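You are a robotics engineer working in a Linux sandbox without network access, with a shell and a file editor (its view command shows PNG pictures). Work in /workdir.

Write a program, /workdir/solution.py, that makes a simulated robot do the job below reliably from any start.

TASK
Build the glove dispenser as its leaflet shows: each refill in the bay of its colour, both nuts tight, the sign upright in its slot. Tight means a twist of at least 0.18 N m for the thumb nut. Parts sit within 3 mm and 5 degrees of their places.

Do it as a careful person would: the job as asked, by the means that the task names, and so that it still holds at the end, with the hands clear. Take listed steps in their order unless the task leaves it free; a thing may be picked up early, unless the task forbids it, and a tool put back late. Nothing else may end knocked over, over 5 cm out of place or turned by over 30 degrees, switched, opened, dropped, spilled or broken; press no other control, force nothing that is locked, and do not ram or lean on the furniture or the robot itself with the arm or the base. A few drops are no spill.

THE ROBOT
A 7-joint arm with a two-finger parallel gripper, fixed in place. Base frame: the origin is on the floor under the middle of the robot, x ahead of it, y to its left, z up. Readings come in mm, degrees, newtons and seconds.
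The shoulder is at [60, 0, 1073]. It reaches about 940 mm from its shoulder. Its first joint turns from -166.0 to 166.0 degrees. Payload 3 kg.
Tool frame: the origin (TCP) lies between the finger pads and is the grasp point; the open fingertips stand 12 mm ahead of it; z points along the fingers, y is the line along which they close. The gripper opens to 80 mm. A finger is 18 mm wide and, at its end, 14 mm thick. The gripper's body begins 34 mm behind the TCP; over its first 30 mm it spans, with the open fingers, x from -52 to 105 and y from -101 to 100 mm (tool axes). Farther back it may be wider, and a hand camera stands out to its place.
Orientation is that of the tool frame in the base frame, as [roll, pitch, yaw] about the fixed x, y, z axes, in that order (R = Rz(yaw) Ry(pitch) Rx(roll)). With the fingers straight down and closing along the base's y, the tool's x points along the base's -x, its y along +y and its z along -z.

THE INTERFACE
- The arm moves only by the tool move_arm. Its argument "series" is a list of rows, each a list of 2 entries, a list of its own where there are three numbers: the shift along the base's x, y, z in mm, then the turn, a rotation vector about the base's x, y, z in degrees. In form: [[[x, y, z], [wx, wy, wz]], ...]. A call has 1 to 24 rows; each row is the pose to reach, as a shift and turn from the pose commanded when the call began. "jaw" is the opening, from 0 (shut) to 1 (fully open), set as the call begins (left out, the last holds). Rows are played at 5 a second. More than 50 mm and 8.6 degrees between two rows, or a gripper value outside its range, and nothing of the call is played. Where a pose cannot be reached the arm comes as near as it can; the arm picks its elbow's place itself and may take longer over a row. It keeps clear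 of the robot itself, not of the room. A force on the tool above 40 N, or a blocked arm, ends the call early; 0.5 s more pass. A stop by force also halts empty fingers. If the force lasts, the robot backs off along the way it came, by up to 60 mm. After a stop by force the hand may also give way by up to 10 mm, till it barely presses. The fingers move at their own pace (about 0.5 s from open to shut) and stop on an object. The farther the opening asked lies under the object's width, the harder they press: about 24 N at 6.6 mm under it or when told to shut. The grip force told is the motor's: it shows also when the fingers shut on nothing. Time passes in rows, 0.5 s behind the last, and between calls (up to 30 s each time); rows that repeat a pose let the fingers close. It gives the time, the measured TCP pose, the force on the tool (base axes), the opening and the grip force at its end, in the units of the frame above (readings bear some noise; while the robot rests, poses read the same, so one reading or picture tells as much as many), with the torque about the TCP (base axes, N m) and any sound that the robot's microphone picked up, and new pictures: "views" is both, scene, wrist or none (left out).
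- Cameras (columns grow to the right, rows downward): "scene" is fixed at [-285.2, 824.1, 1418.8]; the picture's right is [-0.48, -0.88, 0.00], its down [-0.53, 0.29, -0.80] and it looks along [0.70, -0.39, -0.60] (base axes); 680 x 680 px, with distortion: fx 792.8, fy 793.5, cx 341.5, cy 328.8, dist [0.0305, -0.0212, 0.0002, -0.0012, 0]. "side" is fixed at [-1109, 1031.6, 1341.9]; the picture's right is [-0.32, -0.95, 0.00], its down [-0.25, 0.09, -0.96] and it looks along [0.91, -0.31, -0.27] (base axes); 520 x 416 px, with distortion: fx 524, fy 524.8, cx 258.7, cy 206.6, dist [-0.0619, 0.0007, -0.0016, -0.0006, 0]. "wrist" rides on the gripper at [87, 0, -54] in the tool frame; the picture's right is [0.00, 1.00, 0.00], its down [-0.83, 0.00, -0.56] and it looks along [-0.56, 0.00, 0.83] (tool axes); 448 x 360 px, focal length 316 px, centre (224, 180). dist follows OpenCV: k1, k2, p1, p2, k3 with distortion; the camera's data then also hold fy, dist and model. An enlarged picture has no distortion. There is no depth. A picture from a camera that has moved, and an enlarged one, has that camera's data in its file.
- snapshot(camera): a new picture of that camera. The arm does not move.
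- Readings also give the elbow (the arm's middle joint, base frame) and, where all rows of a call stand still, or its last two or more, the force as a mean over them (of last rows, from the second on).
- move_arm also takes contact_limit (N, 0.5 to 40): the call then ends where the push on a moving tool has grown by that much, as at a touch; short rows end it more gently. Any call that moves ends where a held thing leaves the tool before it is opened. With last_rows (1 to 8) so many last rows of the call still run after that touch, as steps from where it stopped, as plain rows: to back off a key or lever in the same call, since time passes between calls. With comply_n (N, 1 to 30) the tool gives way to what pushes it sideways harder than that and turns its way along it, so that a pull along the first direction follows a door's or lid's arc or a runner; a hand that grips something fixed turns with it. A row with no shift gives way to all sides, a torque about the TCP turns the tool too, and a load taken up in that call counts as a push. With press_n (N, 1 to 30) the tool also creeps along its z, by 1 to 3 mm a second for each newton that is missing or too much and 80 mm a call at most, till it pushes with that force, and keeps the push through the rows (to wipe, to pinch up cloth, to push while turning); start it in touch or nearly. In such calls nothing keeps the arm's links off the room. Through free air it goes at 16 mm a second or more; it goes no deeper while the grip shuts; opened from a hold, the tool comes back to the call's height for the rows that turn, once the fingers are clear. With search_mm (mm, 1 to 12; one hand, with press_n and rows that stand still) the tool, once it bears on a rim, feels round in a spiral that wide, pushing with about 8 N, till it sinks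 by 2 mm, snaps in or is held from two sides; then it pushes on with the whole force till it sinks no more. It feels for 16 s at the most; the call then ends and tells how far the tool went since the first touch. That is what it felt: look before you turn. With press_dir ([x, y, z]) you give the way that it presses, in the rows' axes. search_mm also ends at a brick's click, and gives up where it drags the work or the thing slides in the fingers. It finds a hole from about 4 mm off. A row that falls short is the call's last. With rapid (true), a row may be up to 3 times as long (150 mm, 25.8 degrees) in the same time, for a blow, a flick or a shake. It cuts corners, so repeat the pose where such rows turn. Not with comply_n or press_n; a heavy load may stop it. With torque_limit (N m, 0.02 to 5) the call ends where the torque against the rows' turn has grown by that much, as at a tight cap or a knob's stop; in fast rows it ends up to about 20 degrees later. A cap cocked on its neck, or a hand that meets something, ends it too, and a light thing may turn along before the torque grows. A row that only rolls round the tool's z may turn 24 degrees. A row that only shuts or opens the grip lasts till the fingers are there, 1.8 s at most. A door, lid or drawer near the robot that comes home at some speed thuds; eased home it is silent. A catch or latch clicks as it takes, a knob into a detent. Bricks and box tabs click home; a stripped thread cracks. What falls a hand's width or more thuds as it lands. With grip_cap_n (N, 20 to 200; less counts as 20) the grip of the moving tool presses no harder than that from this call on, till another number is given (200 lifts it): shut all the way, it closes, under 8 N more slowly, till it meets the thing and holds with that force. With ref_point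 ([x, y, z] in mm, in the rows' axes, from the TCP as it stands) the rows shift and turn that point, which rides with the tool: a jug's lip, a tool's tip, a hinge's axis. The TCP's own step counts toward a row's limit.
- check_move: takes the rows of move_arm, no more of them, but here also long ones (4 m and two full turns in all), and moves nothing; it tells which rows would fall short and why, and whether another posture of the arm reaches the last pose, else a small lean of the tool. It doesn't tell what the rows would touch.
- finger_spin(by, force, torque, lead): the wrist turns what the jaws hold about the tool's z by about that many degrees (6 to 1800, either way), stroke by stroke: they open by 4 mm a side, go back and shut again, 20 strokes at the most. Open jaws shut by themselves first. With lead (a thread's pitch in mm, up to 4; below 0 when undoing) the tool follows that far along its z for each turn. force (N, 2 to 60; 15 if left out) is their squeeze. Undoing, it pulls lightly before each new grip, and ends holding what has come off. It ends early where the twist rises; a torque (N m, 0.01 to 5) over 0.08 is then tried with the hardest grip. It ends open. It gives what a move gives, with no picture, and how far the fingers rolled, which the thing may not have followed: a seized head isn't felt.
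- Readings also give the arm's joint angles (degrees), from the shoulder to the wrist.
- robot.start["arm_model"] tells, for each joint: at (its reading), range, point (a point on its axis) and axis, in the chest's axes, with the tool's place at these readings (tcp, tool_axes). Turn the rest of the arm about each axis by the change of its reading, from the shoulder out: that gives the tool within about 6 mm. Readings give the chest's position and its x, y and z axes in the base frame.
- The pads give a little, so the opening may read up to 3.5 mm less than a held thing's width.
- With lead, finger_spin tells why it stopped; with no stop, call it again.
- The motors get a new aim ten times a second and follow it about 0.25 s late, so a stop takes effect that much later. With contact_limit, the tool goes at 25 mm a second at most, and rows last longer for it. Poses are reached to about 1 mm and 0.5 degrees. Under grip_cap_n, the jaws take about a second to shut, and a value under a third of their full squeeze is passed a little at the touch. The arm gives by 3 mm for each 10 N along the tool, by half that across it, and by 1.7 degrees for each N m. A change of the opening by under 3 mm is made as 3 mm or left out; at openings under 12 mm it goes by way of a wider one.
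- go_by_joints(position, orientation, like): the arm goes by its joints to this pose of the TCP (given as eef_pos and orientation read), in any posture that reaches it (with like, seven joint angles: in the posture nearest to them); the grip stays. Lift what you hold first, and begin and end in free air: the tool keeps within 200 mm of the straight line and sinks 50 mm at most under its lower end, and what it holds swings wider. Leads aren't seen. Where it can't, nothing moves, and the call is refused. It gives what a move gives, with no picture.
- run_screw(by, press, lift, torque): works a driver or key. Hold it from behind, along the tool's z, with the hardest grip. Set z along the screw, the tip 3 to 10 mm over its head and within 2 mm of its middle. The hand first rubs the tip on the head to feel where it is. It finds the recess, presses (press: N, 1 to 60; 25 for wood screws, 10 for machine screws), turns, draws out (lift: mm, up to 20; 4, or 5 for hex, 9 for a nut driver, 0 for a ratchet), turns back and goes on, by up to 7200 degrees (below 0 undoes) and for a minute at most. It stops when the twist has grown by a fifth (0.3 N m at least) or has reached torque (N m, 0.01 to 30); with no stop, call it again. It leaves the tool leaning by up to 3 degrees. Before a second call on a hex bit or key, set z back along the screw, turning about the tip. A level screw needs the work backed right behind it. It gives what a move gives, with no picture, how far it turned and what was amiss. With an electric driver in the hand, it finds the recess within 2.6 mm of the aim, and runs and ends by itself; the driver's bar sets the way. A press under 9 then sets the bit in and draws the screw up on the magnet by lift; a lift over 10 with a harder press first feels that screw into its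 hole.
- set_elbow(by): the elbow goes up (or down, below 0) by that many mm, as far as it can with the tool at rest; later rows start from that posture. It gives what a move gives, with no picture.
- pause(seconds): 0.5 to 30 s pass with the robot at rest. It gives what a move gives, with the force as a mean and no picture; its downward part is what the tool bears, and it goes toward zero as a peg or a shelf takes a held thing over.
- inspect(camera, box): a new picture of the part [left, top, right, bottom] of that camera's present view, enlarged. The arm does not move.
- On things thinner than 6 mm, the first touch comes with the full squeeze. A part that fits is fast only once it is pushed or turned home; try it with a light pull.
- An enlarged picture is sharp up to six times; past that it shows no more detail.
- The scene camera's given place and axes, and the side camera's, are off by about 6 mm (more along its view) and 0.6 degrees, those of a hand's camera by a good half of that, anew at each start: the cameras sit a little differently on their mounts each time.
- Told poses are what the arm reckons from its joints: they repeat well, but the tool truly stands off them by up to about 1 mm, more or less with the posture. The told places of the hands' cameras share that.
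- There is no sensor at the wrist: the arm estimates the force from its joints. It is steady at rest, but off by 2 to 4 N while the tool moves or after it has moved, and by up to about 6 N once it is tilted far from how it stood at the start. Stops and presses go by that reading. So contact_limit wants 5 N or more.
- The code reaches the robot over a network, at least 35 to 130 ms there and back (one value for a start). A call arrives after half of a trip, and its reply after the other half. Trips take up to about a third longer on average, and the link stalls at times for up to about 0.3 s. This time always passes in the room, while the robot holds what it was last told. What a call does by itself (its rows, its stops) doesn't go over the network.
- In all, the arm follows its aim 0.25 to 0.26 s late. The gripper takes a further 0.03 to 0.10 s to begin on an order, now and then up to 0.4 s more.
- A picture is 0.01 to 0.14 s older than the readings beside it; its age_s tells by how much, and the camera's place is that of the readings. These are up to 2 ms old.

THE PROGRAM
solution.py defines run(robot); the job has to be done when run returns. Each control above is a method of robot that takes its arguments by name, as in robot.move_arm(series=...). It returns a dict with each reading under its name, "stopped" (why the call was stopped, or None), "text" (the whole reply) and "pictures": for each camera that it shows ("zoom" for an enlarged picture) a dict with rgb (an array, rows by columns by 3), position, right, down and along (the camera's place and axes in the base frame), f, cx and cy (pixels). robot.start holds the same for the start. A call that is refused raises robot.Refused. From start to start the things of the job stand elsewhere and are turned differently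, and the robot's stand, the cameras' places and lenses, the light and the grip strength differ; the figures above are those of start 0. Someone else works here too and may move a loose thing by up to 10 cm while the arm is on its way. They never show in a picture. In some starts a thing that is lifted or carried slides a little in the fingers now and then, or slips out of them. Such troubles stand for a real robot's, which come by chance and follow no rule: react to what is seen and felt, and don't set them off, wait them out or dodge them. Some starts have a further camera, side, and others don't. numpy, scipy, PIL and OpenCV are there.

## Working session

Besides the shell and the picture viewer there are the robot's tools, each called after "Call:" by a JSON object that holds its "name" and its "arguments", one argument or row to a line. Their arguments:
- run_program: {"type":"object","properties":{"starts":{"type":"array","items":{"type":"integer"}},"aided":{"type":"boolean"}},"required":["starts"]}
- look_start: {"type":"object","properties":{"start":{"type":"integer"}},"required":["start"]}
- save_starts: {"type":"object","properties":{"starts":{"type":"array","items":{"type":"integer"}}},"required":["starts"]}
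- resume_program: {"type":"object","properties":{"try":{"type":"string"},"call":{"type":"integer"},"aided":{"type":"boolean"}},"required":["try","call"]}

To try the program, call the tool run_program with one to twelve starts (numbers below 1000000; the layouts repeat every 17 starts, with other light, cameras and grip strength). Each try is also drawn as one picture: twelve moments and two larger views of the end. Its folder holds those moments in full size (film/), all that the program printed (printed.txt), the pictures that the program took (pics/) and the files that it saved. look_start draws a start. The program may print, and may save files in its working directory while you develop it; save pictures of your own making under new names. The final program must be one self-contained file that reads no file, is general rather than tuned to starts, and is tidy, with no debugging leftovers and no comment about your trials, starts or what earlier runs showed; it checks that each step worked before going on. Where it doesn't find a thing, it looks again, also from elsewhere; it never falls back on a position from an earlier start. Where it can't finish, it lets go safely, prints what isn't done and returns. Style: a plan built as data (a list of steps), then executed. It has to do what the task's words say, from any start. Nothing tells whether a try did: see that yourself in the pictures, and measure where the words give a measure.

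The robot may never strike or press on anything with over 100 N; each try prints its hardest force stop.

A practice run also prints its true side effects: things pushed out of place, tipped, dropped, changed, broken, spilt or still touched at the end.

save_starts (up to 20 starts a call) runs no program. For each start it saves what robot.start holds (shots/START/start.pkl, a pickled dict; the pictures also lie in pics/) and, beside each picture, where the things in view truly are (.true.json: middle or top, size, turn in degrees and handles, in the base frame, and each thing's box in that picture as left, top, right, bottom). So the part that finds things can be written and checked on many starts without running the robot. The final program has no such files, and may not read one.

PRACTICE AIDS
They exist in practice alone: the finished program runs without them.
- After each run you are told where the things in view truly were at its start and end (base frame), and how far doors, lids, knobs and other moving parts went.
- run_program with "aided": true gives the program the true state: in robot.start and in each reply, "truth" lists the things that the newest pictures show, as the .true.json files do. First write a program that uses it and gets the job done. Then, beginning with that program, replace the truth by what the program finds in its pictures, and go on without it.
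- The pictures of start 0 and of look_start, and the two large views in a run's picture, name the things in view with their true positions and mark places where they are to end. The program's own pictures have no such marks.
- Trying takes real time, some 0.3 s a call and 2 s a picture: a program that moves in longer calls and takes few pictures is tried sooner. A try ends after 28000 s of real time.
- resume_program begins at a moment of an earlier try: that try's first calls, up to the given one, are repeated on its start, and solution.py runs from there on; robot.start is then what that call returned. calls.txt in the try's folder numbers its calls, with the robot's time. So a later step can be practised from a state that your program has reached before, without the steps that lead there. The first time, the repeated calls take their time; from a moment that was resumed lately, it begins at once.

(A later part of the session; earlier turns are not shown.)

```bash
cd /workdir && cat dev/src/g_build.py | head -330
```

```text
# ---------------------------------------------------------------- handling the parts

TOUCH = 10      # the push, in N, that ends a part's way down
TWIST = 0.27    # the twist, in N m, that ends a nut's way down its thread
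IN_PAD_PLANE = np.array([1, 0, 1, 0, 1, 0])
CARRY = 153     # how far over the plate a part's foot is carried
HOVER = 12      # how far over its entry a part is lined up
UNFIT = 10      # the cost of a pose that the hand cannot take


@dataclass
class Grasp:
    tool: np.ndarray = None     # the tool's pose that takes the part
    grip: np.ndarray = None     # the part's pose in the tool's frame
    gap: float = None           # the opening on the way in
    seat: np.ndarray = None     # the part's place on the base, either way round
    cost: float = UNFIT


class Builder:
    """Takes parts, brings them to their seats and checks the outcome."""

    def __init__(self, robot):
        self.arm = Arm(robot)
        self.bench = Bench(self.arm, robot.start)
        self.seat = None        # the place on the base of the part in hand
        self.blocked = []       # the tool's poses that it could not come down to

    # taking

    def risk(self, tool, gap, obstacles):
        """Zero where the hand has room and reach to spare, UNFIT or more where it does not fit."""
        room = clearance(placed(body_boxes(), tool), obstacles)
        finger_room = clearance(placed(finger_boxes(gap), tool), obstacles)
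        return (self.arm.strain(tool) + 4 * max(0, 1 - room / 14) ** 2 + max(0, 1 - finger_room / 5)
                + UNFIT * (room < 2 or finger_room < 0.5))

    def seat_risk(self, kind, seat, grip, obstacles):
        viewing = self.viewing_pose(kind, seat, grip, kind.entry + HOVER)
        return (self.risk(self.bench.base @ seat @ inverse(grip), kind.width + 6, obstacles)
                + min(3, self.arm.strain(viewing) / 2))

    def setbacks(self, tool):
        """How often the fingers have met something on their way to about this pose."""
        return sum(apart(tool, other)[0] < 10 and abs(tool[:3, 1] @ other[:3, 1]) > 0.8 for other in self.blocked)

    def plan_grasp(self, part, seat):
        """The grasp that suits both the part's present place and its seat.

        The bar may be taken from one side with wide open fingers, but not so that one ends up behind the tray's rim.
        """
        kind, obstacles = part.kind, self.bench.boxes(without=part)
        inward = unit(difference(part.pose, self.bench.sign.home)[:3])
        spins = [turn(Z, angle) for angle in range(0, 360, 10 if kind.round else 180)]
        sides = (0, 6, -6, 12, -12, 18, -18) if kind is BAR else (0,)
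        holds = [(0.4 * rank + abs(pitch) / 14,
                  hand_pose((0, offset, kind.shape.half[2] - kind.depth + abs(pitch) / 6), 90, pitch))
                 for rank, offset in enumerate(kind.offsets) for pitch in kind.pitches]
        ways = sorted(((3 / extra + abs(side) / 8, side, kind.width + extra + 2 * abs(side))
                       for side in sides for extra in (8, 12, 18)), key=first)
        best = Grasp()
        for awkward, hold in sorted(holds, key=first):
            cost, place = min(((awkward + self.seat_risk(kind, seat @ spin, inverse(hold), obstacles), seat @ spin)
                               for spin in spins), key=first)
            for (more, side, gap), spin in itertools.product(ways, spins):
                lying = part.stance @ spin
                if cost + more < best.cost and side * np.sign(lying[:3, 0] @ inward) >= -6:
                    tool = lying @ shift(side) @ hold
                    roll = abs(wrap(heading_of(tool) - heading_of(self.arm.pose)))
                    total = cost + more + self.risk(tool, gap, obstacles) + 1.5 * self.setbacks(tool) + roll / 450
                    if total < best.cost:
                        best = Grasp(tool, inverse(hold), gap, place, total)
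        return best

    def surround(self, part, seat):
        """Set the open fingers round a part, with looks at it on the way. Gives the grasp."""
        arm, bench, kind = self.arm, self.bench, part.kind
        above = None
        for _ in range(4):
            grasp = self.plan_grasp(part, seat)
            if grasp.tool is None:
                raise Trouble(f"no room to take the {kind.name}")
            if above is not None and np.all(np.array(apart(raised(grasp.tool, 60), above)) < (15, 11)):
                break
            above = raised(grasp.tool, 60)
            bench.travel(above)
            bench.see_loose(part)
        clear = kind.depth + FINGER_TIP + 8
        arm.move(raised(grasp.tool, clear), jaw=grasp.gap / OPENING, contact_limit=BUMP)
        hold = inverse(part.stance) @ grasp.tool
        bench.see_loose(part)
        grasp.tool = part.stance @ hold
        self.come_down(grasp.tool, clear, kind)
        return grasp

    def come_down(self, tool, distance, kind):
        """Lower the open fingers round a part, from a distance over the tool's pose."""
        start = backed_off(tool, distance)
        up = difference(tool, start)[:3] / distance
        self.arm.settle(start, start[:3, 3])
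        if self.arm.slide(difference(self.arm.pose, tool)[:3] @ up, 5, up, contact_limit=7):
            self.blocked.append(tool)
            raise Trouble(f"the fingers met something on their way round the {kind.name}")

    def take(self, part, grasp):
        """Shut the fingers that stand round a part, and lift it."""
        arm = self.arm
        arm.set_jaws(0)
        if not self.holds(part.kind, grasp.grip):
            self.blocked.append(grasp.tool)
            raise Trouble(f"the fingers missed the {part.kind.name}")
        part.grip = from_twist(to_twist(inverse(arm.pose) @ grasp.tool) * IN_PAD_PLANE) @ grasp.grip
        part.last, self.seat = arm.pose @ part.grip, grasp.seat
        if stop := arm.slide(25, 6):
            raise Trouble(stop)

    def holds(self, kind, grip):
        width = kind.across(grip)
        return max(width - 4, width / 2) < self.arm.gap < width + 1.5

    # standing fallen parts up and making room

    def turning_costs(self, part, poses, holds):
        """What each hold costs with the part at each of the poses. The wrist had better not lean over the far side."""
        bench, kind, others, costs = self.bench, part.kind, self.bench.boxes(without=part), []
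        for pose in poses:
            own, outward = [(pose, kind.shape.half)], carry(turn(Z, self.arm.azimuth(pose[:3, 3])), X)
            floor = shift(*pose[:2, 3], min(lowest(own), bench.table + TRAY_FLOOR) - 10), np.array([400, 400, 10])
            obstacles = others + own + [floor]
            crowding = 4 * max(0, 1 - clearance(own, others) / 25)
            for awkward, hold in itertools.chain(*holds):
                tool = pose @ hold
                risk = self.risk(tool, kind.opening(inverse(hold)), obstacles) if tool[2, 2] < -0.4 else UNFIT
                lean = 3 * (1 + tool[2, 2]) ** 2 + 8 * min(0, tool[:3, 2] @ outward) ** 2
                costs.append(risk + awkward + lean + crowding + 3 * self.setbacks(tool) if risk < UNFIT else np.inf)
        return np.reshape(costs, (len(poses), len(holds), len(holds[0])))

    def plan_turn(self, part, away):
        """A grasp of a part and where to set it down: upright, or else on end or on its side for a next turn.

        It goes to a place that has been cleared and, if a pose to keep away from is given, further off that.
        """
        bench, kind, half = self.bench, part.kind, part.kind.shape.half
        homes = [level(other.home) @ turn(Z, angle) for other in bench.parts for angle in (0, 180)
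                 if abs(other.kind.shape.half[1] - half[1]) < 5
                 and (away is None or apart(other.home, away)[0] > apart(part.pose, away)[0] + 20)]
        holds = [[(abs(along) / 150 + (8 - depth) / 16,
                   turn(Y, roll) @ hand_pose((0, along, half[0 if roll % 180 else 2] - depth), heading, pitch))
                  for along in min(half[1] - 9, 50) * np.array([0, 0.5, -0.5, 1, -1]) for depth in (8, 1, -3)]
                 for roll in (0, 90, 180, 270) for heading in (90, -90) for pitch in range(-60, 61, 15)]
        stages = [kind.flips] + [[turn(axis, 90), turn(axis, -90)] for axis in (X, Y) if half[0] < half[2]]
        rests, onward = [], np.zeros((0, len(holds), len(holds[0])))
        for ways in stages:
            poses = [kind.resting(home @ way, bench.table + TRAY_FLOOR) for home in homes for way in ways]
            poses = [pose for pose in poses if clearance([(pose, half)], bench.boxes(without=part)) > 6]
            costs = self.turning_costs(part, poses, holds)
            if ways is not stages[0]:
                costs += (costs + onward.min(0, initial=np.inf)).min((1, 2), keepdims=True) + UNFIT
            rests, onward = rests + poses, np.concatenate([onward, costs])
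        totals = self.turning_costs(part, [part.pose], holds) + onward
        for cost, goal, way in sorted((costs.min(), *index) for index in np.ndindex(totals.shape[:2])
                                      for costs in [totals[index]] if costs.min() < np.inf)[:60]:
            hold, rest = holds[way][totals[goal, way].argmin()][1], rests[goal]
            tools = [part.pose @ hold, rest @ hold]
            over = [at_height(tool, bench.table + 260) for tool in tools]
            if self.arm.reaches([over[0], tools[0], *over, tools[1]]):
                return Grasp(tools[0], inverse(hold), kind.opening(inverse(hold)), cost=cost), rest
        return None, None

    def stand_up(self, part, away):
        """Take a part, turn it and set it down at a cleared place. Gives whether there was a way to."""
        grasp, rest = self.plan_turn(part, away)
        if not grasp:
            return False
        self.bench.travel(backed_off(grasp.tool, 55))
        self.bench.see_loose(part)
        grasp.tool = part.pose @ inverse(grasp.grip)
        self.arm.move(backed_off(grasp.tool, 45), jaw=grasp.gap / OPENING, contact_limit=BUMP)
        self.come_down(grasp.tool, 45, part.kind)
        self.take(part, grasp)
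        self.set_down(rest)
        return True

    def topple(self, part):
        """Push the bar over that stands on its edge, to the side with more room. Gives whether there was enough."""
        arm, bench, half = self.arm, self.bench, part.kind.shape.half
        obstacles, pushes = bench.boxes(without=part), []
        inward = unit(difference(part.pose, bench.sign.home)[:3])
        for side, heading, along in itertools.product((0, 180), range(0, 360, 90), (0, 40, -40)):
            frame = shift(*part.pose[:3, 3]) @ turn(Z, bearing(part.pose[:3, 2]) + side)
            tools = [frame @ hand_pose((x, along, half[0] + FINGER_TIP - 8), heading) for x in (-30, 6)]
            room = clearance([(frame @ shift(half[0] + half[2], 0, half[2] - half[0]), half)], obstacles)
            cost = sum(self.risk(tool, 0, obstacles) for tool in tools) + 3 * self.setbacks(tools[0])
            pushes.append((cost - min(room, 10) / 2 - frame[:3, 0] @ inward + abs(along) / 40, *tools))
        cost, start, end = min(pushes, key=first)
        if cost > UNFIT / 2:
            return False
        bench.travel(raised(start, 40))
        arm.set_jaws(0)
        self.come_down(start, 40, part.kind)
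        arm.move(end, step=4, contact_limit=BUMP)
        arm.slide(30, 8)
        return True

    def rearrange(self, parts, away=None):
        """Set right, or move away, the first of the parts that there is room for. Gives whether there was one."""
        for part in parts:
            if self.topple(part) if part.kind is BAR and abs(part.pose[2, 0]) > 0.9 else self.stand_up(part, away):
                self.get_clear()
                part.forget()
                return True
        return False

    def choose(self, kind, seat):
        """A loose part of a kind that can be taken. Fallen parts are first stood up, and room is made if need be."""
        for _ in range(8):
            self.bench.survey()
            loose = sorted((part for part in self.bench.parts if part.seat is None), key=lambda part: -part.pose[2, 3])
            if self.rearrange(part for part in loose if part.fallen):
                continue
            costs = {part: UNFIT if part.fallen else self.plan_grasp(part, seat).cost
                     for part in loose if part.kind is kind}
            wanted = min(costs, key=lambda part: costs[part] - UNFIT * self.is_over(part.pose, seat))
            if costs[wanted] < UNFIT:
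                return wanted
            gaps = {part: apart(part.pose, wanted.pose)[0] for part in loose if not part.fallen}
            if not self.rearrange((part for part in sorted(gaps, key=gaps.get) if gaps[part] < 140), wanted.pose):
                break
        raise Trouble(f"no room to take the {kind.name}")

    # bringing to the seat

    def see_load(self, pictures):
        """Bring the held part's pose in the fingers up to date. The sign shows edge-on, which hides how low it hangs."""
        bench, part, tool = self.bench, self.bench.held, self.arm.pose
        sinks = (0,) if part.kind is SIGN else (0, 6, -6)
        slack = (2, 1.5, 2, 0.5, 1.5, 0.01) if part.kind.round else (4, 1.5, max(sinks) / 2 + 0.05, 0.35, 4, 0.25)
        slips = sorted(itertools.product((0, 7, -7), sinks, (0, 6, -6, 12, -12)), key=np.linalg.norm)
        guesses = [tool @ shift(x, 0, z) @ turn(Y, pitch) @ part.grip for x, z, pitch in slips]
        fit = best_fit(pictures, part.kind.shape, guesses, slack, boxes_of(bench.base_shape, bench.base), 0.8,
                       (*RADII, 0.4), tool[:3, :3])
        if fit.support < 0.55 or not self.holds(part.kind, part.grip):
            raise BadGrip(f"the {part.kind.name} does not sit in the fingers as it should")
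        part.grip, part.pose = inverse(tool) @ fit.pose, fit.pose

    def over_seat(self, height):
        """The tool's pose that holds the part at a height over its seat."""
        return self.bench.base @ raised(self.seat, height) @ inverse(self.bench.held.grip)

    def off_seat(self):
        """The held part's shift and turn from its seat, in the seat's axes."""
        return to_twist(inverse(self.bench.base @ self.seat) @ self.arm.pose @ self.bench.held.grip)

    def entry_point(self, kind, seat, grip):
        """Where the part's end on the camera's side first meets the base."""
        return carry(self.bench.base @ raised(seat, kind.entry), kind.corner(grip))

    def viewing_pose(self, kind, seat, grip, height):
        """Over the seat, but held back or aside so that the camera sees the entry past the part."""
        base, entry = self.bench.base, self.entry_point(kind, seat, grip)
        tool = base @ raised(seat, height) @ inverse(grip)
        aside = shift(y=26 * np.sign((base[:3, 3] - entry) @ tool[:3, 1]) * {BAR: 1, SIGN: -1}.get(kind, 0))
        camera = tool @ self.bench.lens
        sight, forward = camera[:3, :3] @ [0, -0.46, 1], unit(tool[:3, 0] * [1, 1, 0])
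        back = (camera[:3, 3] + sight * (entry[2] - camera[2, 3]) / sight[2] - entry) @ forward
        return shift(*(-np.clip(back, 0, {BAR: 0, NUT: 60}.get(kind, 25)) * forward)) @ tool @ aside

    def sight(self, height, go):
        """Go to a height over the seat and look at the held part and the base. Gives the close-up of the entry."""
        arm, bench, part = self.arm, self.bench, self.bench.held
        kind, over = part.kind, self.over_seat(height)
        aside = difference(over, self.viewing_pose(kind, self.seat, part.grip, height))[:3]
        options = [shift(*(aside * share)) @ over for share in (1, 0.8, 0.6, 0.4, 0.2)]
        go(next((pose for pose in options if arm.strain(pose) < UNFIT), over))
        whole, entry, corner = bench.snap(), self.entry_point(kind, self.seat, part.grip), kind.corner(part.grip)
        if kind.round or kind is BAR:
            close, own = bench.zoom(whole, [entry], 45), bench.zoom(whole, [carry(part.pose, corner - kind.foot)], 70)
        else:
            close = own = bench.zoom(whole, [entry, carry(part.pose, corner)], 50)
        self.see_load([whole, own])
        bench.refit_base([whole, close])
        if self.risk(self.over_seat(4), kind.width, bench.boxes(without=part)) >= UNFIT:
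            raise BadGrip(f"the hand cannot bring the {kind.name} home with this grip")
        return close

    def gauge(self):
        """Feel how low the sign hangs, by a light touch on the wall of its slot."""
        arm, sign = self.arm, self.bench.held
        self.hover(self.over_seat(SLOT_TOP + 9) @ shift(y=4), SIGN.foot)
        if not arm.slide(-17, 1, contact_limit=6):
            raise Trouble("the sign misses the wall of its slot")
        sign.grip = shift(z=self.off_seat()[2] - SLOT_TOP + 1) @ sign.grip
        arm.slide(HOVER, 3)

    def line_up(self):
        """Bring the held part near its entry, by looks from two heights."""
        kind = self.bench.held.kind
        self.sight(CARRY - carry(self.seat, kind.foot)[2], self.bench.travel)
        if kind is SIGN:
            self.gauge()
        self.bench.refine_base(self.sight(kind.entry + HOVER, self.arm.move))

    def hover(self, goal, point):
        """Come down to a pose just over the entry, with the given point of the held part true to its place."""
        arm = self.arm
        arm.move(raised(goal, 5), step=15, swing=3)
        arm.slide(goal[2, 3] - arm.pose[2, 3], 4)
        arm.settle(goal, carry(goal @ self.bench.held.grip, point))

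    def lower(self, push):
        """Lower the held part until it bears, slowly near its seat."""
        for end, step in ((6, 4), (-3, 1.5)):
            height = self.off_seat()[2]
            if height > end + 2 and self.arm.slide(end - height, step, contact_limit=push):
                return

    def set_in(self):
        """Lower the held part squarely."""
        kind = self.bench.held.kind
        self.hover(self.over_seat(kind.entry + 4), kind.foot)
        if not self.arm.slide(-9, 2, contact_limit=TOUCH):
            self.lower(TOUCH)

    def tip_in(self):
        """Wiggle one corner of the held part between the walls, push it to their end, and bring the other end down."""
        part = self.bench.held
        corner, entry = part.kind.corner(part.grip), part.kind.entry
        end = np.sign(corner[1])

        def tipped(across, along, height, tilt=3.0):
```

```bash
cd /workdir && cat dev/src/g_build.py | tail -n +331; cat dev/src/h_plan.py; cat dev/dbg.py
```

```text
            pose = shift(across, end * along, height) @ shift(*corner) @ turn(X, -end * tilt) @ shift(*-corner)
            return self.bench.base @ self.seat @ pose @ inverse(part.grip)

        start = tipped(0, -2.5, entry + 2)
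        wiggle = [tipped(2 * np.sin(k * np.pi / 4), -2.5, entry + 2 - k / 4) for k in range(1, 25)]
        finish = [tipped(0, along, entry - 4) for along in (-1.5, -0.5, 0.5, 1.5, 2, 2)]
        finish += [tipped(0, 2, height) for height in np.linspace(entry - 5, 3, 6)]
        finish += [tipped(0, 2 * share, 3, 3 * share) for share in (0.8, 0.6, 0.4, 0.2, 0)]
        self.hover(start, corner)
        for origin, poses in ((start, wiggle), (wiggle[-1], finish)):
            if self.arm.play([difference(origin, pose) for pose in poses], contact_limit=1.2 * TOUCH):
                return
        self.lower(TOUCH)

    def feel_round(self):
        self.arm.play([np.zeros(6)] * 5, press_n=10, search_mm=3, press_dir=[0, 0, -1])

    def straighten(self, height):
        """Set the held part true about the point where it has entered: a cheek's stud, or the middle of its foot."""
        arm, part = self.arm, self.bench.held
        pivot = part.kind.foot + Z * min(part.kind.entry - height, 2 * part.kind.shape.half[2]) / 2
        pivot = carry(part.grip, pivot + Y * STUD_Y * self.seat[1, 1] * (part.kind is CHEEK))
        goal = self.over_seat(height + 2)
        goal = shift(*(carry(arm.pose, pivot) - carry(goal, pivot))[:2]) @ goal
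        arm.move(goal, step=3, swing=1)
        arm.settle(goal, carry(goal, pivot))

    def insert(self):
        """Bring the held part into its seat. Where it catches on a stud, feel round; where it jams, set it true."""
        arm, bench, part = self.arm, self.bench, self.bench.held
        kind, jam = part.kind, np.inf
        if kind is SIGN or part.caught and not kind.drilled:
            self.tip_in()
        else:
            self.set_in()
        for _ in range(6):
            arm.rest()
            if kind.drilled and abs(self.off_seat()[2]) < 1.6 and self.holds(kind, part.grip):
                return
            self.see_load(bench.closely(kind, bench.snap(), arm.pose))
            off = self.off_seat()
            aside, height, tilt = np.linalg.norm(off[:2]), off[2], abs(off[3]) * (not kind.round)
            highest = height + kind.mark * np.radians(tilt)
            if height > -3.5 and highest < (4.5 if kind.drilled else kind.entry - 5) and aside < 7:
                return
            entered = highest < kind.entry - 3
            if not kind.drilled or highest < 4.5 or tilt > 8 or not entered and (aside > 2.5 or tilt > 2):
                break
            if entered and height < jam - 2:
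                jam = height
                self.straighten(height)
                self.lower(1.5 * TOUCH)
            else:
                self.feel_round()
        part.caught = True
        raise Trouble(f"the {kind.name} does not go into its place")

    def open_round(self, kind, width):
        """Open in two steps, so that the fingers neither swing out against a neighbour nor flick the sign over."""
        arm = self.arm
        if kind is SIGN:
            arm.set_jaws(width + 3.5)
            arm.note(arm.ask("pause", seconds=1.5))
        else:
            arm.set_jaws(arm.gap - 1)
        arm.set_jaws(width + kind.leeway)

    def let_go(self):
        arm, part = self.arm, self.bench.held
        if arm.force[2] > 5:
            arm.slide(0.3 * (arm.force[2] - 3), 1)
        width = part.kind.across(part.grip)
        part.pose, part.grip = arm.pose @ part.grip, None
        self.open_round(part.kind, width)

    def set_down(self, pose):
        """Set the held part down at a pose away from its seat."""
        arm, part = self.arm, self.bench.held
        tool = pose @ inverse(part.grip)
        self.bench.travel(raised(tool, 25))
        arm.settle(raised(tool, 25), carry(pose, part.kind.foot) + Z * 25)
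        arm.slide(-35, 2, contact_limit=TOUCH)
        if part.kind is SIGN and arm.pose[2, 3] > tool[2, 3] + 5:
            self.feel_round()
        self.let_go()

    def is_over(self, pose, seat):
        return np.linalg.norm(difference(pose, self.bench.base @ seat)[:2]) < 30

    def fell_home(self, part, seat):
        """Whether a part that was lost over its seat sits in it."""
        with contextlib.suppress(BaseMoved):
            return self.is_over(part.last, seat) and self.bench.check_seat(part, seat)
        return False

    def fit(self, place):
        """Bring a part to the named place, and make sure that it sits there."""
        bench = self.bench
        kind, seat = places(bench.colours)[place]
        if not bench.held:
            if any(part.kind is kind and self.fell_home(part, seat) for part in bench.missing()):
                return
            part = self.choose(kind, seat)
            self.take(part, self.surround(part, seat))
        part = bench.held
        self.line_up()
        self.insert()
        self.let_go()
        if kind is NUT:
            bench.book(part, self.seat)
            return
        part.forget()
        self.arm.slide(40, 8)
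        if not bench.check_seat(part, self.seat):
            raise Trouble(f"the {kind.name} does not sit in its place")

    def steady(self, place):
        """The slot lets the sign lean. If it does, stand it upright between the nearly shut fingers."""
        arm, bench = self.arm, self.bench
        sign, seat = bench.sign, places(bench.colours)[place][1]
        for _ in range(4):
            if sign.seat is None:
                self.fit(place)
            if tilt_of(sign.seat) < 1.7:
                return
            sign.pose = bench.base @ level(sign.seat @ shift(*SIGN.foot)) @ shift(*-SIGN.foot)
            tool = self.plan_grasp(sign, seat).tool
            if tool is None:
                raise Trouble("no room to reach the sign")
            bench.travel(raised(tool, 40))
            self.come_down(tool, 40, SIGN)
            self.open_round(SIGN, SIGN.width)
            arm.slide(40, 8)
            if not bench.check_seat(sign, seat):
                raise Trouble("the sign does not sit in its place")
        raise Trouble("the sign does not stay upright")

    # the nuts

    def follow_nut(self, nut, home):
        """Keep the open fingers level with a nut on its stud. Gives the nut's height over its home."""
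        arm, bench = self.arm, self.bench
        bench.see_loose(nut)
        point = carry(nut.pose, -NUT.foot - Z * NUT.depth)
        if np.linalg.norm((point - arm.pose[:3, 3])[:2]) < 3.5:
            point[:2] = arm.pose[:2, 3]
        tool = hand_pose(point, heading_of(arm.pose))
        arm.move(tool, step=5)
        arm.settle(tool, point)
        height = (inverse(bench.base @ home) @ nut.pose)[2, 3]
        nut.seat = raised(home, height)
        return height

    def run_down(self, nut, distance):
        """Turn a nut on in strokes of half a turn, so far down its thread or until its twist rises."""
        arm, start = self.arm, self.arm.pose[2, 3]
        stroke = [np.r_[-Z * LEAD / 2, -Z * 180] * row / 22 for row in (*range(1, 23), 22)]
        for _ in range(int(np.ceil(2 * distance / LEAD))):
            arm.unwind()
            arm.set_jaws(0)
            stop = arm.play(stroke, torque_limit=TWIST)
            arm.set_jaws(NUT.width + NUT.leeway)
            if stop:
                break
        nut.pose = raised(nut.pose, arm.pose[2, 3] - start)

    def stands_fast(self):
        """Turn a nut on with the hardest grip. Once it stands fast, its facets ripple through the pads."""
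        arm = self.arm
        arm.set_jaws(0)
        gaps = []
        for angle in (55, 7, 7, 7, 7, 7, 7, 7):
            arm.move(spun(arm.pose, angle))
            gaps.append(arm.gap)
        arm.set_jaws(NUT.width + NUT.leeway)
        return np.diff(gaps).max() > 0.15 and np.diff(gaps).min() < -0.15

    def tighten(self, place):
        """Spin the nut at the named place down its stud until it takes the full twist."""
        arm, bench = self.arm, self.bench
        home = raised(places(bench.colours)[place][1], -THREAD)
        nut = next(part for part in bench.parts if part.seat is not None and apart(part.seat, home)[0] < 12)
        if apart(arm.pose, nut.pose)[0] > 20:
            self.surround(nut, nut.seat)
        arm.set_jaws(NUT.width + NUT.leeway)
        for _ in range(10):
            arm.unwind()
            height = self.follow_nut(nut, home)
            if height < 2 and self.stands_fast():
                break
            self.run_down(nut, np.clip(height + 1, 0.5, 4))
        else:
            raise Trouble("the thumb nut does not come tight")
        arm.slide(40, 8)
        if not bench.check_seat(nut, home):
            raise Trouble("the thumb nut does not sit in its place")

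    # the other steps

    def find(self, thing):
        {"base": self.bench.find_base, "parts": self.bench.survey}[thing]()

    def calibrate(self, _):
        self.bench.calibrate()

    def check(self, _):
        self.bench.check_all()

    def withdraw(self, _):
        self.bench.travel(self.bench.park)

    def get_clear(self):
        """Take stock of what the fingers hold, and rise over everything."""
        arm, bench, part = self.arm, self.bench, self.bench.held
        arm.rest()
        if part and not self.holds(part.kind, part.grip):
            part.pose, part.grip = arm.pose @ part.grip, None
        if not bench.held and arm.reply["finger_force"] > 5:
            arm.set_jaws(arm.gap + 12)
        arm.slide(max(5, bench.safe_height(arm.pose) - arm.pose[2, 3]), 8)

    def put_back(self):
        """Set the held part down where it was taken from."""
        self.set_down(self.bench.held.last)
        self.get_clear()

    def recover(self, trouble):
        """Make ready for another attempt at a step."""
        arm, bench = self.arm, self.bench
        self.get_clear()
        if bench.held and (isinstance(trouble, BadGrip) or self.seat is None):
            self.put_back()
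        if not bench.held:
            for part in bench.parts:
                if part.seat is None:
                    part.forget()
        if bench.base is not None and isinstance(trouble, BaseMoved):
            bench.follow_base()

    def give_up(self):
        """Put down what is held and get the hand out of the way."""
        for _ in range(ATTEMPTS):
            with contextlib.suppress(Trouble):
                self.get_clear()
                if self.bench.held:
                    self.put_back()
                return


# ---------------------------------------------------------------- the plan

ATTEMPTS = 8


@dataclass(frozen=True)
class Step:
    action: str     # a method of Builder
    thing: str

    def __str__(self):
        return f"{self.action} the {self.thing}"


PLAN = [
    Step("find", "base"),
    Step("calibrate", "hand camera"),
    Step("find", "parts"),
    Step("fit", "left cheek"),
    Step("fit", "right cheek"),
    Step("fit", "blue refill"),
    Step("fit", "green refill"),
    Step("fit", "orange refill"),
    Step("fit", "keeper bar"),
    Step("fit", "left thumb nut"),
    Step("tighten", "left thumb nut"),
    Step("fit", "right thumb nut"),
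    Step("tighten", "right thumb nut"),
    Step("fit", "sign"),
    Step("steady", "sign"),
    Step("check", "dispenser"),
    Step("withdraw", "hand"),
]


def carry_out(builder, step):
    """Attempt a step until it works. Gives the last trouble if it never does, or else None."""
    trouble = None
    for _ in range(ATTEMPTS):
        try:
            if trouble:
                builder.recover(trouble)
            getattr(builder, step.action)(step.thing)
            return None
        except Trouble as new:
            trouble = new
    return trouble


def run(robot):
    builder = Builder(robot)
    for number, step in enumerate(PLAN):
        if trouble := carry_out(builder, step):
            builder.give_up()
            print(f"Could not {step}: {trouble}.")
            print("Not done:", "; ".join(map(str, PLAN[number:])))
            return
    print("The dispenser is built.")
import sys, pickle, traceback, time as _time
np.set_printoptions(precision=2, suppress=True, linewidth=220)
LOG = []; STATES = {}; CUR = {}
class Spy:
    def __init__(self, robot):
        self._r = robot; self.start = robot.start; self.Refused = robot.Refused; self.n = 0; self.truth = {}; CUR["spy"] = self
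    def __getattr__(self, name):
        def call(**kw):
            r = getattr(self._r, name)(**kw); self.n += 1
            if name == "check_move": print(f"  #{self.n} CHECK {len(kw['series'])}", r["text"].split("truth")[0][:130].replace("\n", " "))
            if r.get("truth"): CUR["truth"] = r["truth"]
            for t in r.get("truth") or []:
                if not all(k in t for k in ("centre", "yaw", "tilt")): continue
                old = self.truth.setdefault(t["name"], [])
                if not any(np.linalg.norm(np.subtract(t["centre"], o["centre"])) < 1.9 and abs(wrap(t["yaw"] - o["yaw"])) < 1.9 and abs(t["tilt"] - o["tilt"]) < 1.9 for o in old):
                    old.append(t); print("   TRUE", t["name"], t["centre"], t["yaw"], t["tilt"])
            if "eef_pos" in r and name not in ("snapshot", "inspect"):
                o = {k: (round(float(v), 2) if isinstance(v, float) else v) for k, v in kw.items() if k != "series"}
                s = kw.get("series")
                print(f"  #{self.n} t{r['time_s']:.0f} {name[:6]} {len(s) if s else ''} {s[-1] if s else ''} {o or ''} -> {r['eef_pos']} F{r['contact_force']} g{r['finger_gap']}/{r['finger_force']} q{[round(q) for q in r['joint angles']]} {r['stopped'] or ''}")
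                if r["stopped"] or name not in ("move_arm", "pause") or "sound" in r["text"] or "hear" in r["text"]: print("     TEXT", " | ".join(l for l in r["text"].splitlines() if not l.startswith(("time_s", "eef_pos", "orient", "contact_f", "finger_g", "finger_f", "joint", "elbow", "chest", "truth"))))
            return r
        return call
_fit_shape = fit_shape
def overlay(pic, shape, pose, boxes):
    k = 1.4
    im = cv2.resize((255 * (np.clip(pic.image[..., ::-1], 0, 255) / 255.) ** .7).astype(np.uint8), None, fx=k, fy=k, interpolation=cv2.INTER_CUBIC)
    m = Matches(pic, shape, pose, boxes, 0.6)
    if m.count:
        for u, ok in zip(pic.project(carry(pose, m.local))[0], m.near * m.firmness):
            cv2.circle(im, tuple((((u + .5) * k - .5) * 8).astype(int).tolist()), 7, (0, 255, 0) if ok > .5 else (0, 0, 255), -1, cv2.LINE_AA, 3)
    return im
def fit_shape(pictures, shape, guess, slack, boxes=(), *a, **kw):
    f = _fit_shape(pictures, shape, guess, slack, boxes, *a, **kw); CUR["fits"] = CUR.get("fits", 0) + 1
    who = sys._getframe(1).f_code.co_name
    if who in ("refine_base",): show(f, who, 1, pictures, shape, guess, boxes)
    if shape is NUT.shape and len(pictures) == 1 and pictures[0].focus > 400 and not a: print(f" NUTZOOM sup {f.support:.2f} col {f.colour:.2f} seen {f.seen:.2f} at {f.pose[:3, 3]} pic {pictures[0].n}")
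    return f
def show(f, who, tries, pictures, shape, guess, boxes):
    n = len(LOG); LOG.append(0)
    print(f" FIT{n} {who} x{tries} sup {f.support:.2f} col {f.colour:.2f} seen {f.seen:.2f} moved {to_twist(inverse(guess) @ f.pose)} at {f.pose[:3, 3]} yaw {bearing(f.pose[:3, 0]):.2f} pics {[getattr(p, 'n', None) for p in pictures]}")
    if who != "spot_fallen" or f.support > 0.55: cv2.imwrite(f"fit{n:03d}.jpg", np.hstack([overlay(p, shape, f.pose, boxes) for p in pictures]))
    be = CUR["builder"].bench
    STATES[n] = dict(who=who, pics=[(getattr(p, "n", None), p.camera, p.fingers) for p in pictures], tool=be.arm.pose, gap=be.arm.gap, mount=be.mount, base=be.base, colours=be.colours, seat=CUR["builder"].seat,
                     parts=[(p.kind.name, p.pose, p.last, p.grip, p.seat) for p in be.parts], homes=[p.home for p in be.parts], guess=guess, result=f.pose, truth=CUR.get('truth'))
_best_fit = best_fit
def best_fit(pictures, shape, guesses, slack, boxes, *a, **kw):
    CUR["fits"] = 0
    f = _best_fit(pictures, shape, guesses, slack, boxes, *a, **kw)
    who = sys._getframe(1).f_code.co_name
    if who == "spot_part": return f
    show(f, "spot_fallen" if who == "<listcomp>" else who, CUR["fits"] - 1, pictures, shape, guesses[0], boxes)
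    return f
_picture = Bench.picture
def _numbered(self, data):
    p = _picture(self, data); p.n = CUR["spy"].n; return p
Bench.picture = _numbered
_init = Builder.__init__
def _binit(self, robot):
    _init(self, robot); CUR["builder"] = self
Builder.__init__ = _binit
def _trace(cls, name):
    fn = getattr(cls, name)
    def w(self, *a, **k):
        if name not in ("plan_grasp", "off_seat", "spot_base", "pose_at_seat"): print(f"> {name}", *[x if isinstance(x, str) else x.name if isinstance(x, Kind) else x.kind.name for x in a if isinstance(x, (Kind, Part, str))])
        try:
            r = fn(self, *a, **k)
        except Trouble as e:
            if not hasattr(e, "told"): print(f"! {name}: {type(e).__name__} {e}"); e.told = 1
            raise
        if name == "plan_grasp": print(f" GRASP {a[0].kind.name} cost {r.cost:.2f}", "" if r.tool is None else f"gap {r.gap} grip {to_twist(inverse(r.grip))[:3]} pitch {np.degrees(np.arccos(min(1,-r.tool[2,2]))):.0f} posture {np.array(self.arm.posture(r.tool))} {np.array(self.arm.posture(self.bench.base @ r.seat @ inverse(r.grip)))}")
        if name == "spot_fallen": print(" FALLEN", None if a[0].pose is None else (a[0].pose[:3, 3], a[0].pose[2, :3]))
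        if name == "plan_turn" and not r[0]: print(" TURN none")
        elif name == "plan_turn": print(f" TURN cost {r[0].cost:.2f} gap {r[0].gap} at {inverse(r[0].grip)[:3, 3]} tool z {r[0].tool[:3, 2]} x {r[0].tool[:3, 0]} then z {(r[1] @ inverse(r[0].grip))[:3, 2]} rest {r[1][:3, 3]} up {r[1][2, :3]}")
        if name == "off_seat": print(" OFF", r)
        if name == "spot_base": print(" SPOT", r and (round(r.support, 2), round(r.seen, 2), r.pose[:3, 3], round(bearing(r.pose[:3, 0]), 2)))
        if name == "pose_at_seat": print(" SEAT", a[0].kind.name, None if r is None else to_twist(inverse(self.base @ a[1]) @ r))
        if name in ("follow_nut", "stands_fast"): print(" HEIGHT", name, r)
        if name == "confirm": print(" CONFIRM", None if a[0].pose is None else a[0].pose[:3, 3])
        if name == "calibrate" and cls is Bench: print(" MOUNT", to_twist(self.mount), "BASE", self.base[:3, 3], bearing(self.base[:3, 0]))
        if name == "survey": print(" PARTS", [(p.kind.name, None if p.pose is None else np.round(p.pose[:3, 3], 1).tolist()) for p in self.parts if p.seat is None])
        return r
    setattr(cls, name, w)
for _n in "spot_fallen find_base follow_base calibrate confirm spot_base pose_at_seat check_seat check_all survey".split(): _trace(Bench, _n)
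for _n in "plan_turn stand_up topple set_down plan_grasp surround take line_up tip_in feel_round straighten insert off_seat let_go put_back steady gauge fit follow_nut run_down stands_fast tighten withdraw recover give_up".split(): _trace(Builder, _n)
_run = run
def run(robot):
    print("wall", _time.strftime("%H:%M:%S"))
    try:
        _run(Spy(robot))
    except Exception:
        print(traceback.format_exc()[-700:])
    pickle.dump(STATES, open("states.pkl", "wb"))
    print("cpu", _time.process_time(), "wall", _time.strftime("%H:%M:%S")); print(("\u200b" * 1) + " " * 2600)
```

```bash
cd /workdir && sed -n 400,640p runs/042_start97/printed.txt | grep -v "^  #" | cut -c1-230 | head -150; ls runs/042_start97 | head; cat dev/mkresume.py
```

```text
 FIT34 refit_base x1 sup 0.83 col 0.87 seen 0.71 moved [ 0.41  0.52 -0.63 -0.    0.01  0.01] at [296.69 551.34 730.86] yaw -154.47 pics [318]
 FIT35 refit_base x1 sup 0.86 col 0.92 seen 0.48 moved [ 0.13  0.11  0.34 -0.01  0.   -0.03] at [296.62 551.19 731.19] yaw -154.50 pics [321]
 FIT36 pose_at_seat x1 sup 0.91 col 1.00 seen 0.92 moved [-0.22  0.13  0.18  0.26 -0.08  0.27] at [351.02 577.03 767.36] yaw -154.22 pics [318, 321]
 SEAT blue refill [-0.22  0.13  0.18  0.26 -0.08  0.27]
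> fit green refill
> survey
 PARTS [('sign', [535.2, 332.6, 790.6]), ('green refill', [156.6, 768.0, 758.5]), ('orange refill', [202.0, 720.0, 759.2]), ('keeper bar', [421.2, 339.6, 729.2]), ('thumb nut', [453.0, 238.0, 731.9]), ('thumb nut', [415.3, 191.1, 
 GRASP green refill cost 1.04 gap 52.0 grip [ 0.  -0.  31.5] pitch 0 posture [28.96 39.14] [202.85 -48.7 ]
> surround green refill
 GRASP green refill cost 1.04 gap 52.0 grip [ 0.  -0.  31.5] pitch 0 posture [28.96 39.14] [202.85 -48.7 ]
 FIT37 see_loose x1 sup 1.00 col 1.00 seen 1.00 moved [ 0.01 -0.11  0.26 -0.02  0.16 -0.04] at [156.67 768.13 758.77] yaw 133.66 pics [325]
 GRASP green refill cost 0.99 gap 52.0 grip [ 0.  -0.  31.5] pitch 0 posture [28.9  39.18] [202.85 -48.7 ]
 FIT38 see_loose x1 sup 1.00 col 0.98 seen 1.00 moved [-0.21  0.14  0.27  0.   -0.04 -0.08] at [156.71 767.88 759.04] yaw 133.58 pics [328]
> take green refill
> line_up
 FIT39 see_load x1 sup 0.93 col 1.00 seen 0.71 moved [-0.12  0.56 -0.6   0.85 -0.12 -0.04] at [296.8  550.66 919.24] yaw -154.64 pics [339, 340]
 FIT40 refit_base x1 sup 0.85 col 0.50 seen 0.44 moved [-0.47 -0.31 -0.19 -0.    0.01  0.03] at [296.91 551.66 731.01] yaw -154.47 pics [339, 340]
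 FIT41 see_load x1 sup 0.97 col 1.00 seen 0.71 moved [-0.06 -0.2   0.35 -0.2  -0.08  0.01] at [295.62 554.43 790.69] yaw -154.63 pics [344, 345]
 FIT42 refit_base x1 sup 0.84 col 0.98 seen 0.18 moved [-0.13 -0.51  0.43  0.01 -0.    0.08] at [296.81 552.18 731.44] yaw -154.39 pics [344, 345]
 FIT43 refine_base x1 sup 0.71 col 0.50 seen 0.04 moved [-0.06 -0.   -0.07 -0.    0.   -0.  ] at [296.86 552.21 731.37] yaw -154.39 pics [345]
> insert
 OFF [ 0.37 -0.37  6.52 -0.03 -0.1   0.15]
 OFF [ 0.37 -0.37  6.52 -0.03 -0.1   0.15]
 FIT44 see_load x1 sup 0.94 col 1.00 seen 0.64 moved [ 0.   -0.09  0.27 -0.1   0.07 -0.01] at [297.06 552.91 767.06] yaw -154.35 pics [356]
 OFF [-0.48 -0.51 -0.31  0.08 -0.03  0.04]
> let_go
> check_seat green refill
 FIT45 refit_base x1 sup 0.85 col 0.89 seen 0.70 moved [ 0.23  0.62 -0.53 -0.01 -0.01 -0.1 ] at [296.93 551.54 730.84] yaw -154.49 pics [363]
 FIT46 refit_base x1 sup 0.84 col 0.90 seen 0.56 moved [ 0.25 -0.01  0.16  0.01 -0.02  0.04] at [296.7  551.44 731.  ] yaw -154.45 pics [366]
 FIT47 pose_at_seat x1 sup 0.93 col 1.00 seen 0.92 moved [-0.54  0.36  0.38  0.21 -0.3  -0.06] at [297.34 551.4  767.38] yaw -154.51 pics [363, 366]
 SEAT green refill [-0.54  0.36  0.38  0.21 -0.3  -0.06]
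> fit orange refill
> survey
 PARTS [('sign', [535.2, 332.6, 790.6]), ('orange refill', [202.0, 720.0, 759.2]), ('keeper bar', [421.2, 339.6, 729.2]), ('thumb nut', [453.0, 238.0, 731.9]), ('thumb nut', [415.3, 191.1, 731.9])]
 GRASP orange refill cost 0.57 gap 58.0 grip [ 0.  -0.  31.5] pitch 0 posture [69.04 35.26] [245.73 -44.67]
> surround orange refill
 GRASP orange refill cost 0.57 gap 58.0 grip [ 0.  -0.  31.5] pitch 0 posture [69.04 35.26] [245.73 -44.67]
 FIT48 see_loose x1 sup 1.00 col 0.91 seen 1.00 moved [ 0.09 -0.19 -0.28 -0.08  0.1   0.05] at [202.12 720.16 758.9 ] yaw 133.65 pics [370]
 GRASP orange refill cost 0.56 gap 58.0 grip [ 0.  -0.  31.5] pitch 0 posture [68.8  35.21] [245.73 -44.67]
 FIT49 see_loose x1 sup 1.00 col 0.75 seen 1.00 moved [-0.05 -0.09  0.14  0.01 -0.02  0.  ] at [202.22 720.19 759.04] yaw 133.65 pics [373]
> take orange refill
> line_up
     TEXT wrist_torque: [0.16, -0.07, -0.03] | heard: thud | stopped in row 6: the held thing left the tool; the commanded pose is now the measured one
! line_up: Trouble stopped in row 6: the held thing left the tool; the commanded pose is now the measured one
> recover
> fit orange refill
> survey
 NUTZOOM sup 0.89 col 1.00 seen 0.90 at [453.36 238.09 730.34] pic 384
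 NUTZOOM sup 0.95 col 1.00 seen 1.00 at [415.96 191.07 730.76] pic 385
> confirm sign
 CONFIRM [535.4  332.29 791.15]
> confirm thumb nut
 NUTZOOM sup 0.93 col 1.00 seen 1.00 at [453.21 238.11 731.39] pic 393
 CONFIRM [453.21 238.11 731.39]
> confirm thumb nut
 NUTZOOM sup 0.93 col 1.00 seen 1.00 at [415.44 191.21 731.71] pic 397
 CONFIRM [415.44 191.21 731.71]
> spot_fallen orange refill
 FIT50 spot_fallen x1 sup 0.91 col 0.95 seen 1.00 moved [ 0.76  0.24  0.06  0.07 -0.58 -0.59] at [243.76 675.09 745.79] yaw 132.99 pics [404, 407, 410]
 FIT51 spot_fallen x1 sup 0.91 col 0.95 seen 1.00 moved [ 0.6   0.19 -0.07  0.01 -0.15 -0.58] at [243.76 675.09 745.79] yaw 132.96 pics [404, 407, 410]
 FIT52 spot_fallen x5 sup 0.58 col 0.75 seen 1.00 moved [ 6.28  1.11  0.09 -0.67 -0.43 -4.83] at [243.21 674.64 744.45] yaw 101.69 pics [404, 407, 410]
 FIT53 spot_fallen x5 sup 0.63 col 0.90 seen 1.00 moved [ 7.95  2.23  0.17  0.04 -0.74 -4.4 ] at [243.21 675.05 744.5 ] yaw 110.83 pics [404, 407, 410]
 FIT54 spot_fallen x5 sup 0.52 col 0.32 seen 1.00 moved [ 6.66 -0.86 -0.43 -1.06  0.29  3.8 ] at [243.21 674.32 743.98] yaw 97.35 pics [404, 407, 410]
 FIT55 spot_fallen x5 sup 0.45 col 0.72 seen 0.92 moved [-1.05 -0.12 -0.4   0.38  1.4   1.15] at [264.25 648.03 744.56] yaw 95.95 pics [404, 407, 410]
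 FALLEN (array([243.76, 675.09, 745.79]), array([-0.99, -0.01, -0.16]))
 PARTS [('sign', [535.4, 332.3, 791.1]), ('orange refill', [243.8, 675.1, 745.8]), ('keeper bar', [421.2, 339.5, 729.2]), ('thumb nut', [453.2, 238.1, 731.4]), ('thumb nut', [415.4, 191.2, 731.7])]
> stand_up orange refill
> plan_turn orange refill
 TURN none
! fit: Trouble no room to take the orange refill
> recover
> fit orange refill
> survey
 NUTZOOM sup 0.91 col 1.00 seen 0.90 at [453.28 238.13 730.44] pic 417
 NUTZOOM sup 0.97 col 1.00 seen 1.00 at [415.98 191.18 730.84] pic 418
> confirm sign
 CONFIRM [535.42 333.24 790.05]
> confirm thumb nut
 NUTZOOM sup 0.93 col 1.00 seen 1.00 at [453.03 237.75 731.01] pic 425
 CONFIRM [453.03 237.75 731.01]
> confirm thumb nut
 NUTZOOM sup 0.93 col 1.00 seen 1.00 at [415.32 191.22 731.66] pic 430
 CONFIRM [415.32 191.22 731.66]
> spot_fallen orange refill
 FIT56 spot_fallen x1 sup 0.92 col 0.89 seen 1.00 moved [ 1.25  0.68 -0.27  0.11  0.4   0.1 ] at [243.77 675.16 745.64] yaw 132.40 pics [437, 440, 443]
 FIT57 spot_fallen x1 sup 0.92 col 0.89 seen 1.00 moved [ 4.82  1.81  1.29  0.64 -3.31 -4.5 ] at [243.77 675.15 745.64] yaw 132.37 pics [437, 440, 443]
 FIT58 spot_fallen x1 sup 0.92 col 0.89 seen 1.00 moved [ 4.44  1.68 -0.82 -0.34  1.41 -4.86] at [243.77 675.15 745.64] yaw 132.43 pics [437, 440, 443]
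 FIT59 spot_fallen x2 sup 0.90 col 0.89 seen 1.00 moved [ 3.67  1.18 -0.77 -0.24  1.23 -6.39] at [243.76 675.21 745.56] yaw 131.72 pics [437, 440, 443]
 FIT60 spot_fallen x1 sup 0.87 col 0.33 seen 1.00 moved [ 4.85 -1.85 -1.29  0.66  3.33  4.39] at [243.73 675.18 745.69] yaw 132.40 pics [437, 440, 443]
 FIT61 spot_fallen x2 sup 0.85 col 0.33 seen 1.00 moved [ 3.6  -1.16  0.82 -0.21 -1.34  6.4 ] at [243.71 675.25 745.59] yaw 131.45 pics [437, 440, 443]
 FALLEN (array([243.77, 675.15, 745.64]), array([-0.99, -0.01, -0.16]))
 PARTS [('sign', [535.4, 333.2, 790.1]), ('orange refill', [243.8, 675.2, 745.6]), ('keeper bar', [421.2, 339.5, 729.2]), ('thumb nut', [453.0, 237.7, 731.0]), ('thumb nut', [415.3, 191.2, 731.7])]
> stand_up orange refill
> plan_turn orange refill
 TURN none
! fit: Trouble no room to take the orange refill
> recover
> fit orange refill
> survey
 NUTZOOM sup 0.90 col 1.00 seen 0.90 at [453.43 238.07 730.24] pic 450
 NUTZOOM sup 0.92 col 1.00 seen 1.00 at [415.99 191.1  730.65] pic 451
> confirm sign
 CONFIRM [535.02 332.27 790.82]
> confirm thumb nut
 NUTZOOM sup 0.94 col 1.00 seen 1.00 at [452.99 238.24 731.01] pic 458
 CONFIRM [452.99 238.24 731.01]
> confirm thumb nut
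 NUTZOOM sup 0.94 col 1.00 seen 1.00 at [415.52 191.4  730.64] pic 462
 CONFIRM [415.52 191.4  730.64]
> spot_fallen orange refill
 FIT62 spot_fallen x1 sup 0.91 col 0.91 seen 1.00 moved [ 4.24  1.21  1.62  0.76 -3.94 -5.29] at [243.86 675.07 745.43] yaw 132.37 pics [468, 472, 475]
 FIT63 spot_fallen x1 sup 0.91 col 0.91 seen 1.00 moved [ 3.58  1.02 -0.45 -0.2   1.02 -5.45] at [243.87 675.07 745.43] yaw 132.38 pics [468, 472, 475]
 FIT64 spot_fallen x1 sup 0.91 col 0.91 seen 1.00 moved [ 4.14  1.21 -0.42 -0.18  0.91 -5.13] at [243.87 675.06 745.41] yaw 132.33 pics [468, 472, 475]
 FIT65 spot_fallen x1 sup 0.91 col 0.91 seen 1.00 moved [ 3.55  0.8  -0.45 -0.17  0.98 -6.65] at [243.86 675.07 745.41] yaw 132.30 pics [468, 472, 475]
 FIT66 spot_fallen x1 sup 0.88 col 0.33 seen 1.00 moved [ 3.24 -0.71  0.27  0.02 -0.57  6.83] at [243.81 675.1  745.51] yaw 132.51 pics [468, 472, 475]
 FIT67 spot_fallen x1 sup 0.88 col 0.33 seen 1.00 moved [ 4.17 -1.19 -1.5   0.79  3.67  5.34] at [243.8  675.09 745.54] yaw 132.65 pics [468, 472, 475]
 FALLEN (array([243.86, 675.07, 745.41]), array([-0.99, -0.01, -0.16]))
 PARTS [('sign', [535.0, 332.3, 790.8]), ('orange refill', [243.9, 675.1, 745.4]), ('keeper bar', [421.3, 339.5, 729.2]), ('thumb nut', [453.0, 238.2, 731.0]), ('thumb nut', [415.5, 191.4, 730.6])]
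> stand_up orange refill
> plan_turn orange refill
 TURN none
! fit: Trouble no room to take the orange refill
> recover
> fit orange refill
> survey
calls.txt
film
film.png
fit000.jpg
fit001.jpg
fit002.jpg
fit003.jpg
fit004.jpg
fit005.jpg
fit006.jpg
"""mkresume.py run fit_index step_index start_pkl -> /tmp/res.py (append after dbg)"""
import sys,pickle,base64,zlib,numpy as np
name,k,step,spk=sys.argv[1],int(sys.argv[2]),int(sys.argv[3]),sys.argv[4]
st=pickle.load(open(f'/workdir/runs/{name}/states.pkl','rb'))[k]
start=pickle.load(open(spk,'rb')); w=dict(start['pictures']['wrist']); w['rgb']=np.zeros((360,448,3),np.uint8)
start={k:v for k,v in start.items() if k not in('pictures','truth')}; start['pictures']={'wrist':w}
keep={k:st[k] for k in('mount','base','colours','parts','homes')}
blob=base64.b64encode(zlib.compress(pickle.dumps((start,keep)))).decode()
open('/tmp/res.py','w').write(f'''
import base64, zlib
START0, ST = pickle.loads(zlib.decompress(base64.b64decode("{blob}")))
del PLAN[:{step}]
_init2 = Builder.__init__
def _resumed(self, robot):
    now = robot.start; robot.start = START0
    _init2(self, robot); self.arm.note(now); be = self.bench
    be.mount, be.base, be.colours = ST["mount"], ST["base"], ST["colours"]; be.base_shape = base_shape(be.colours)
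    free = list(be.parts)
    for (n, pose, last, grip, seat), h in zip(ST["parts"], ST["homes"]):
        p = next(p for p in free if p.kind.name == n); free.remove(p); p.pose, p.last, p.seat, p.home = pose, last, seat, h
        if seat is None: p.forget()
Builder.__init__ = _resumed
''')
```

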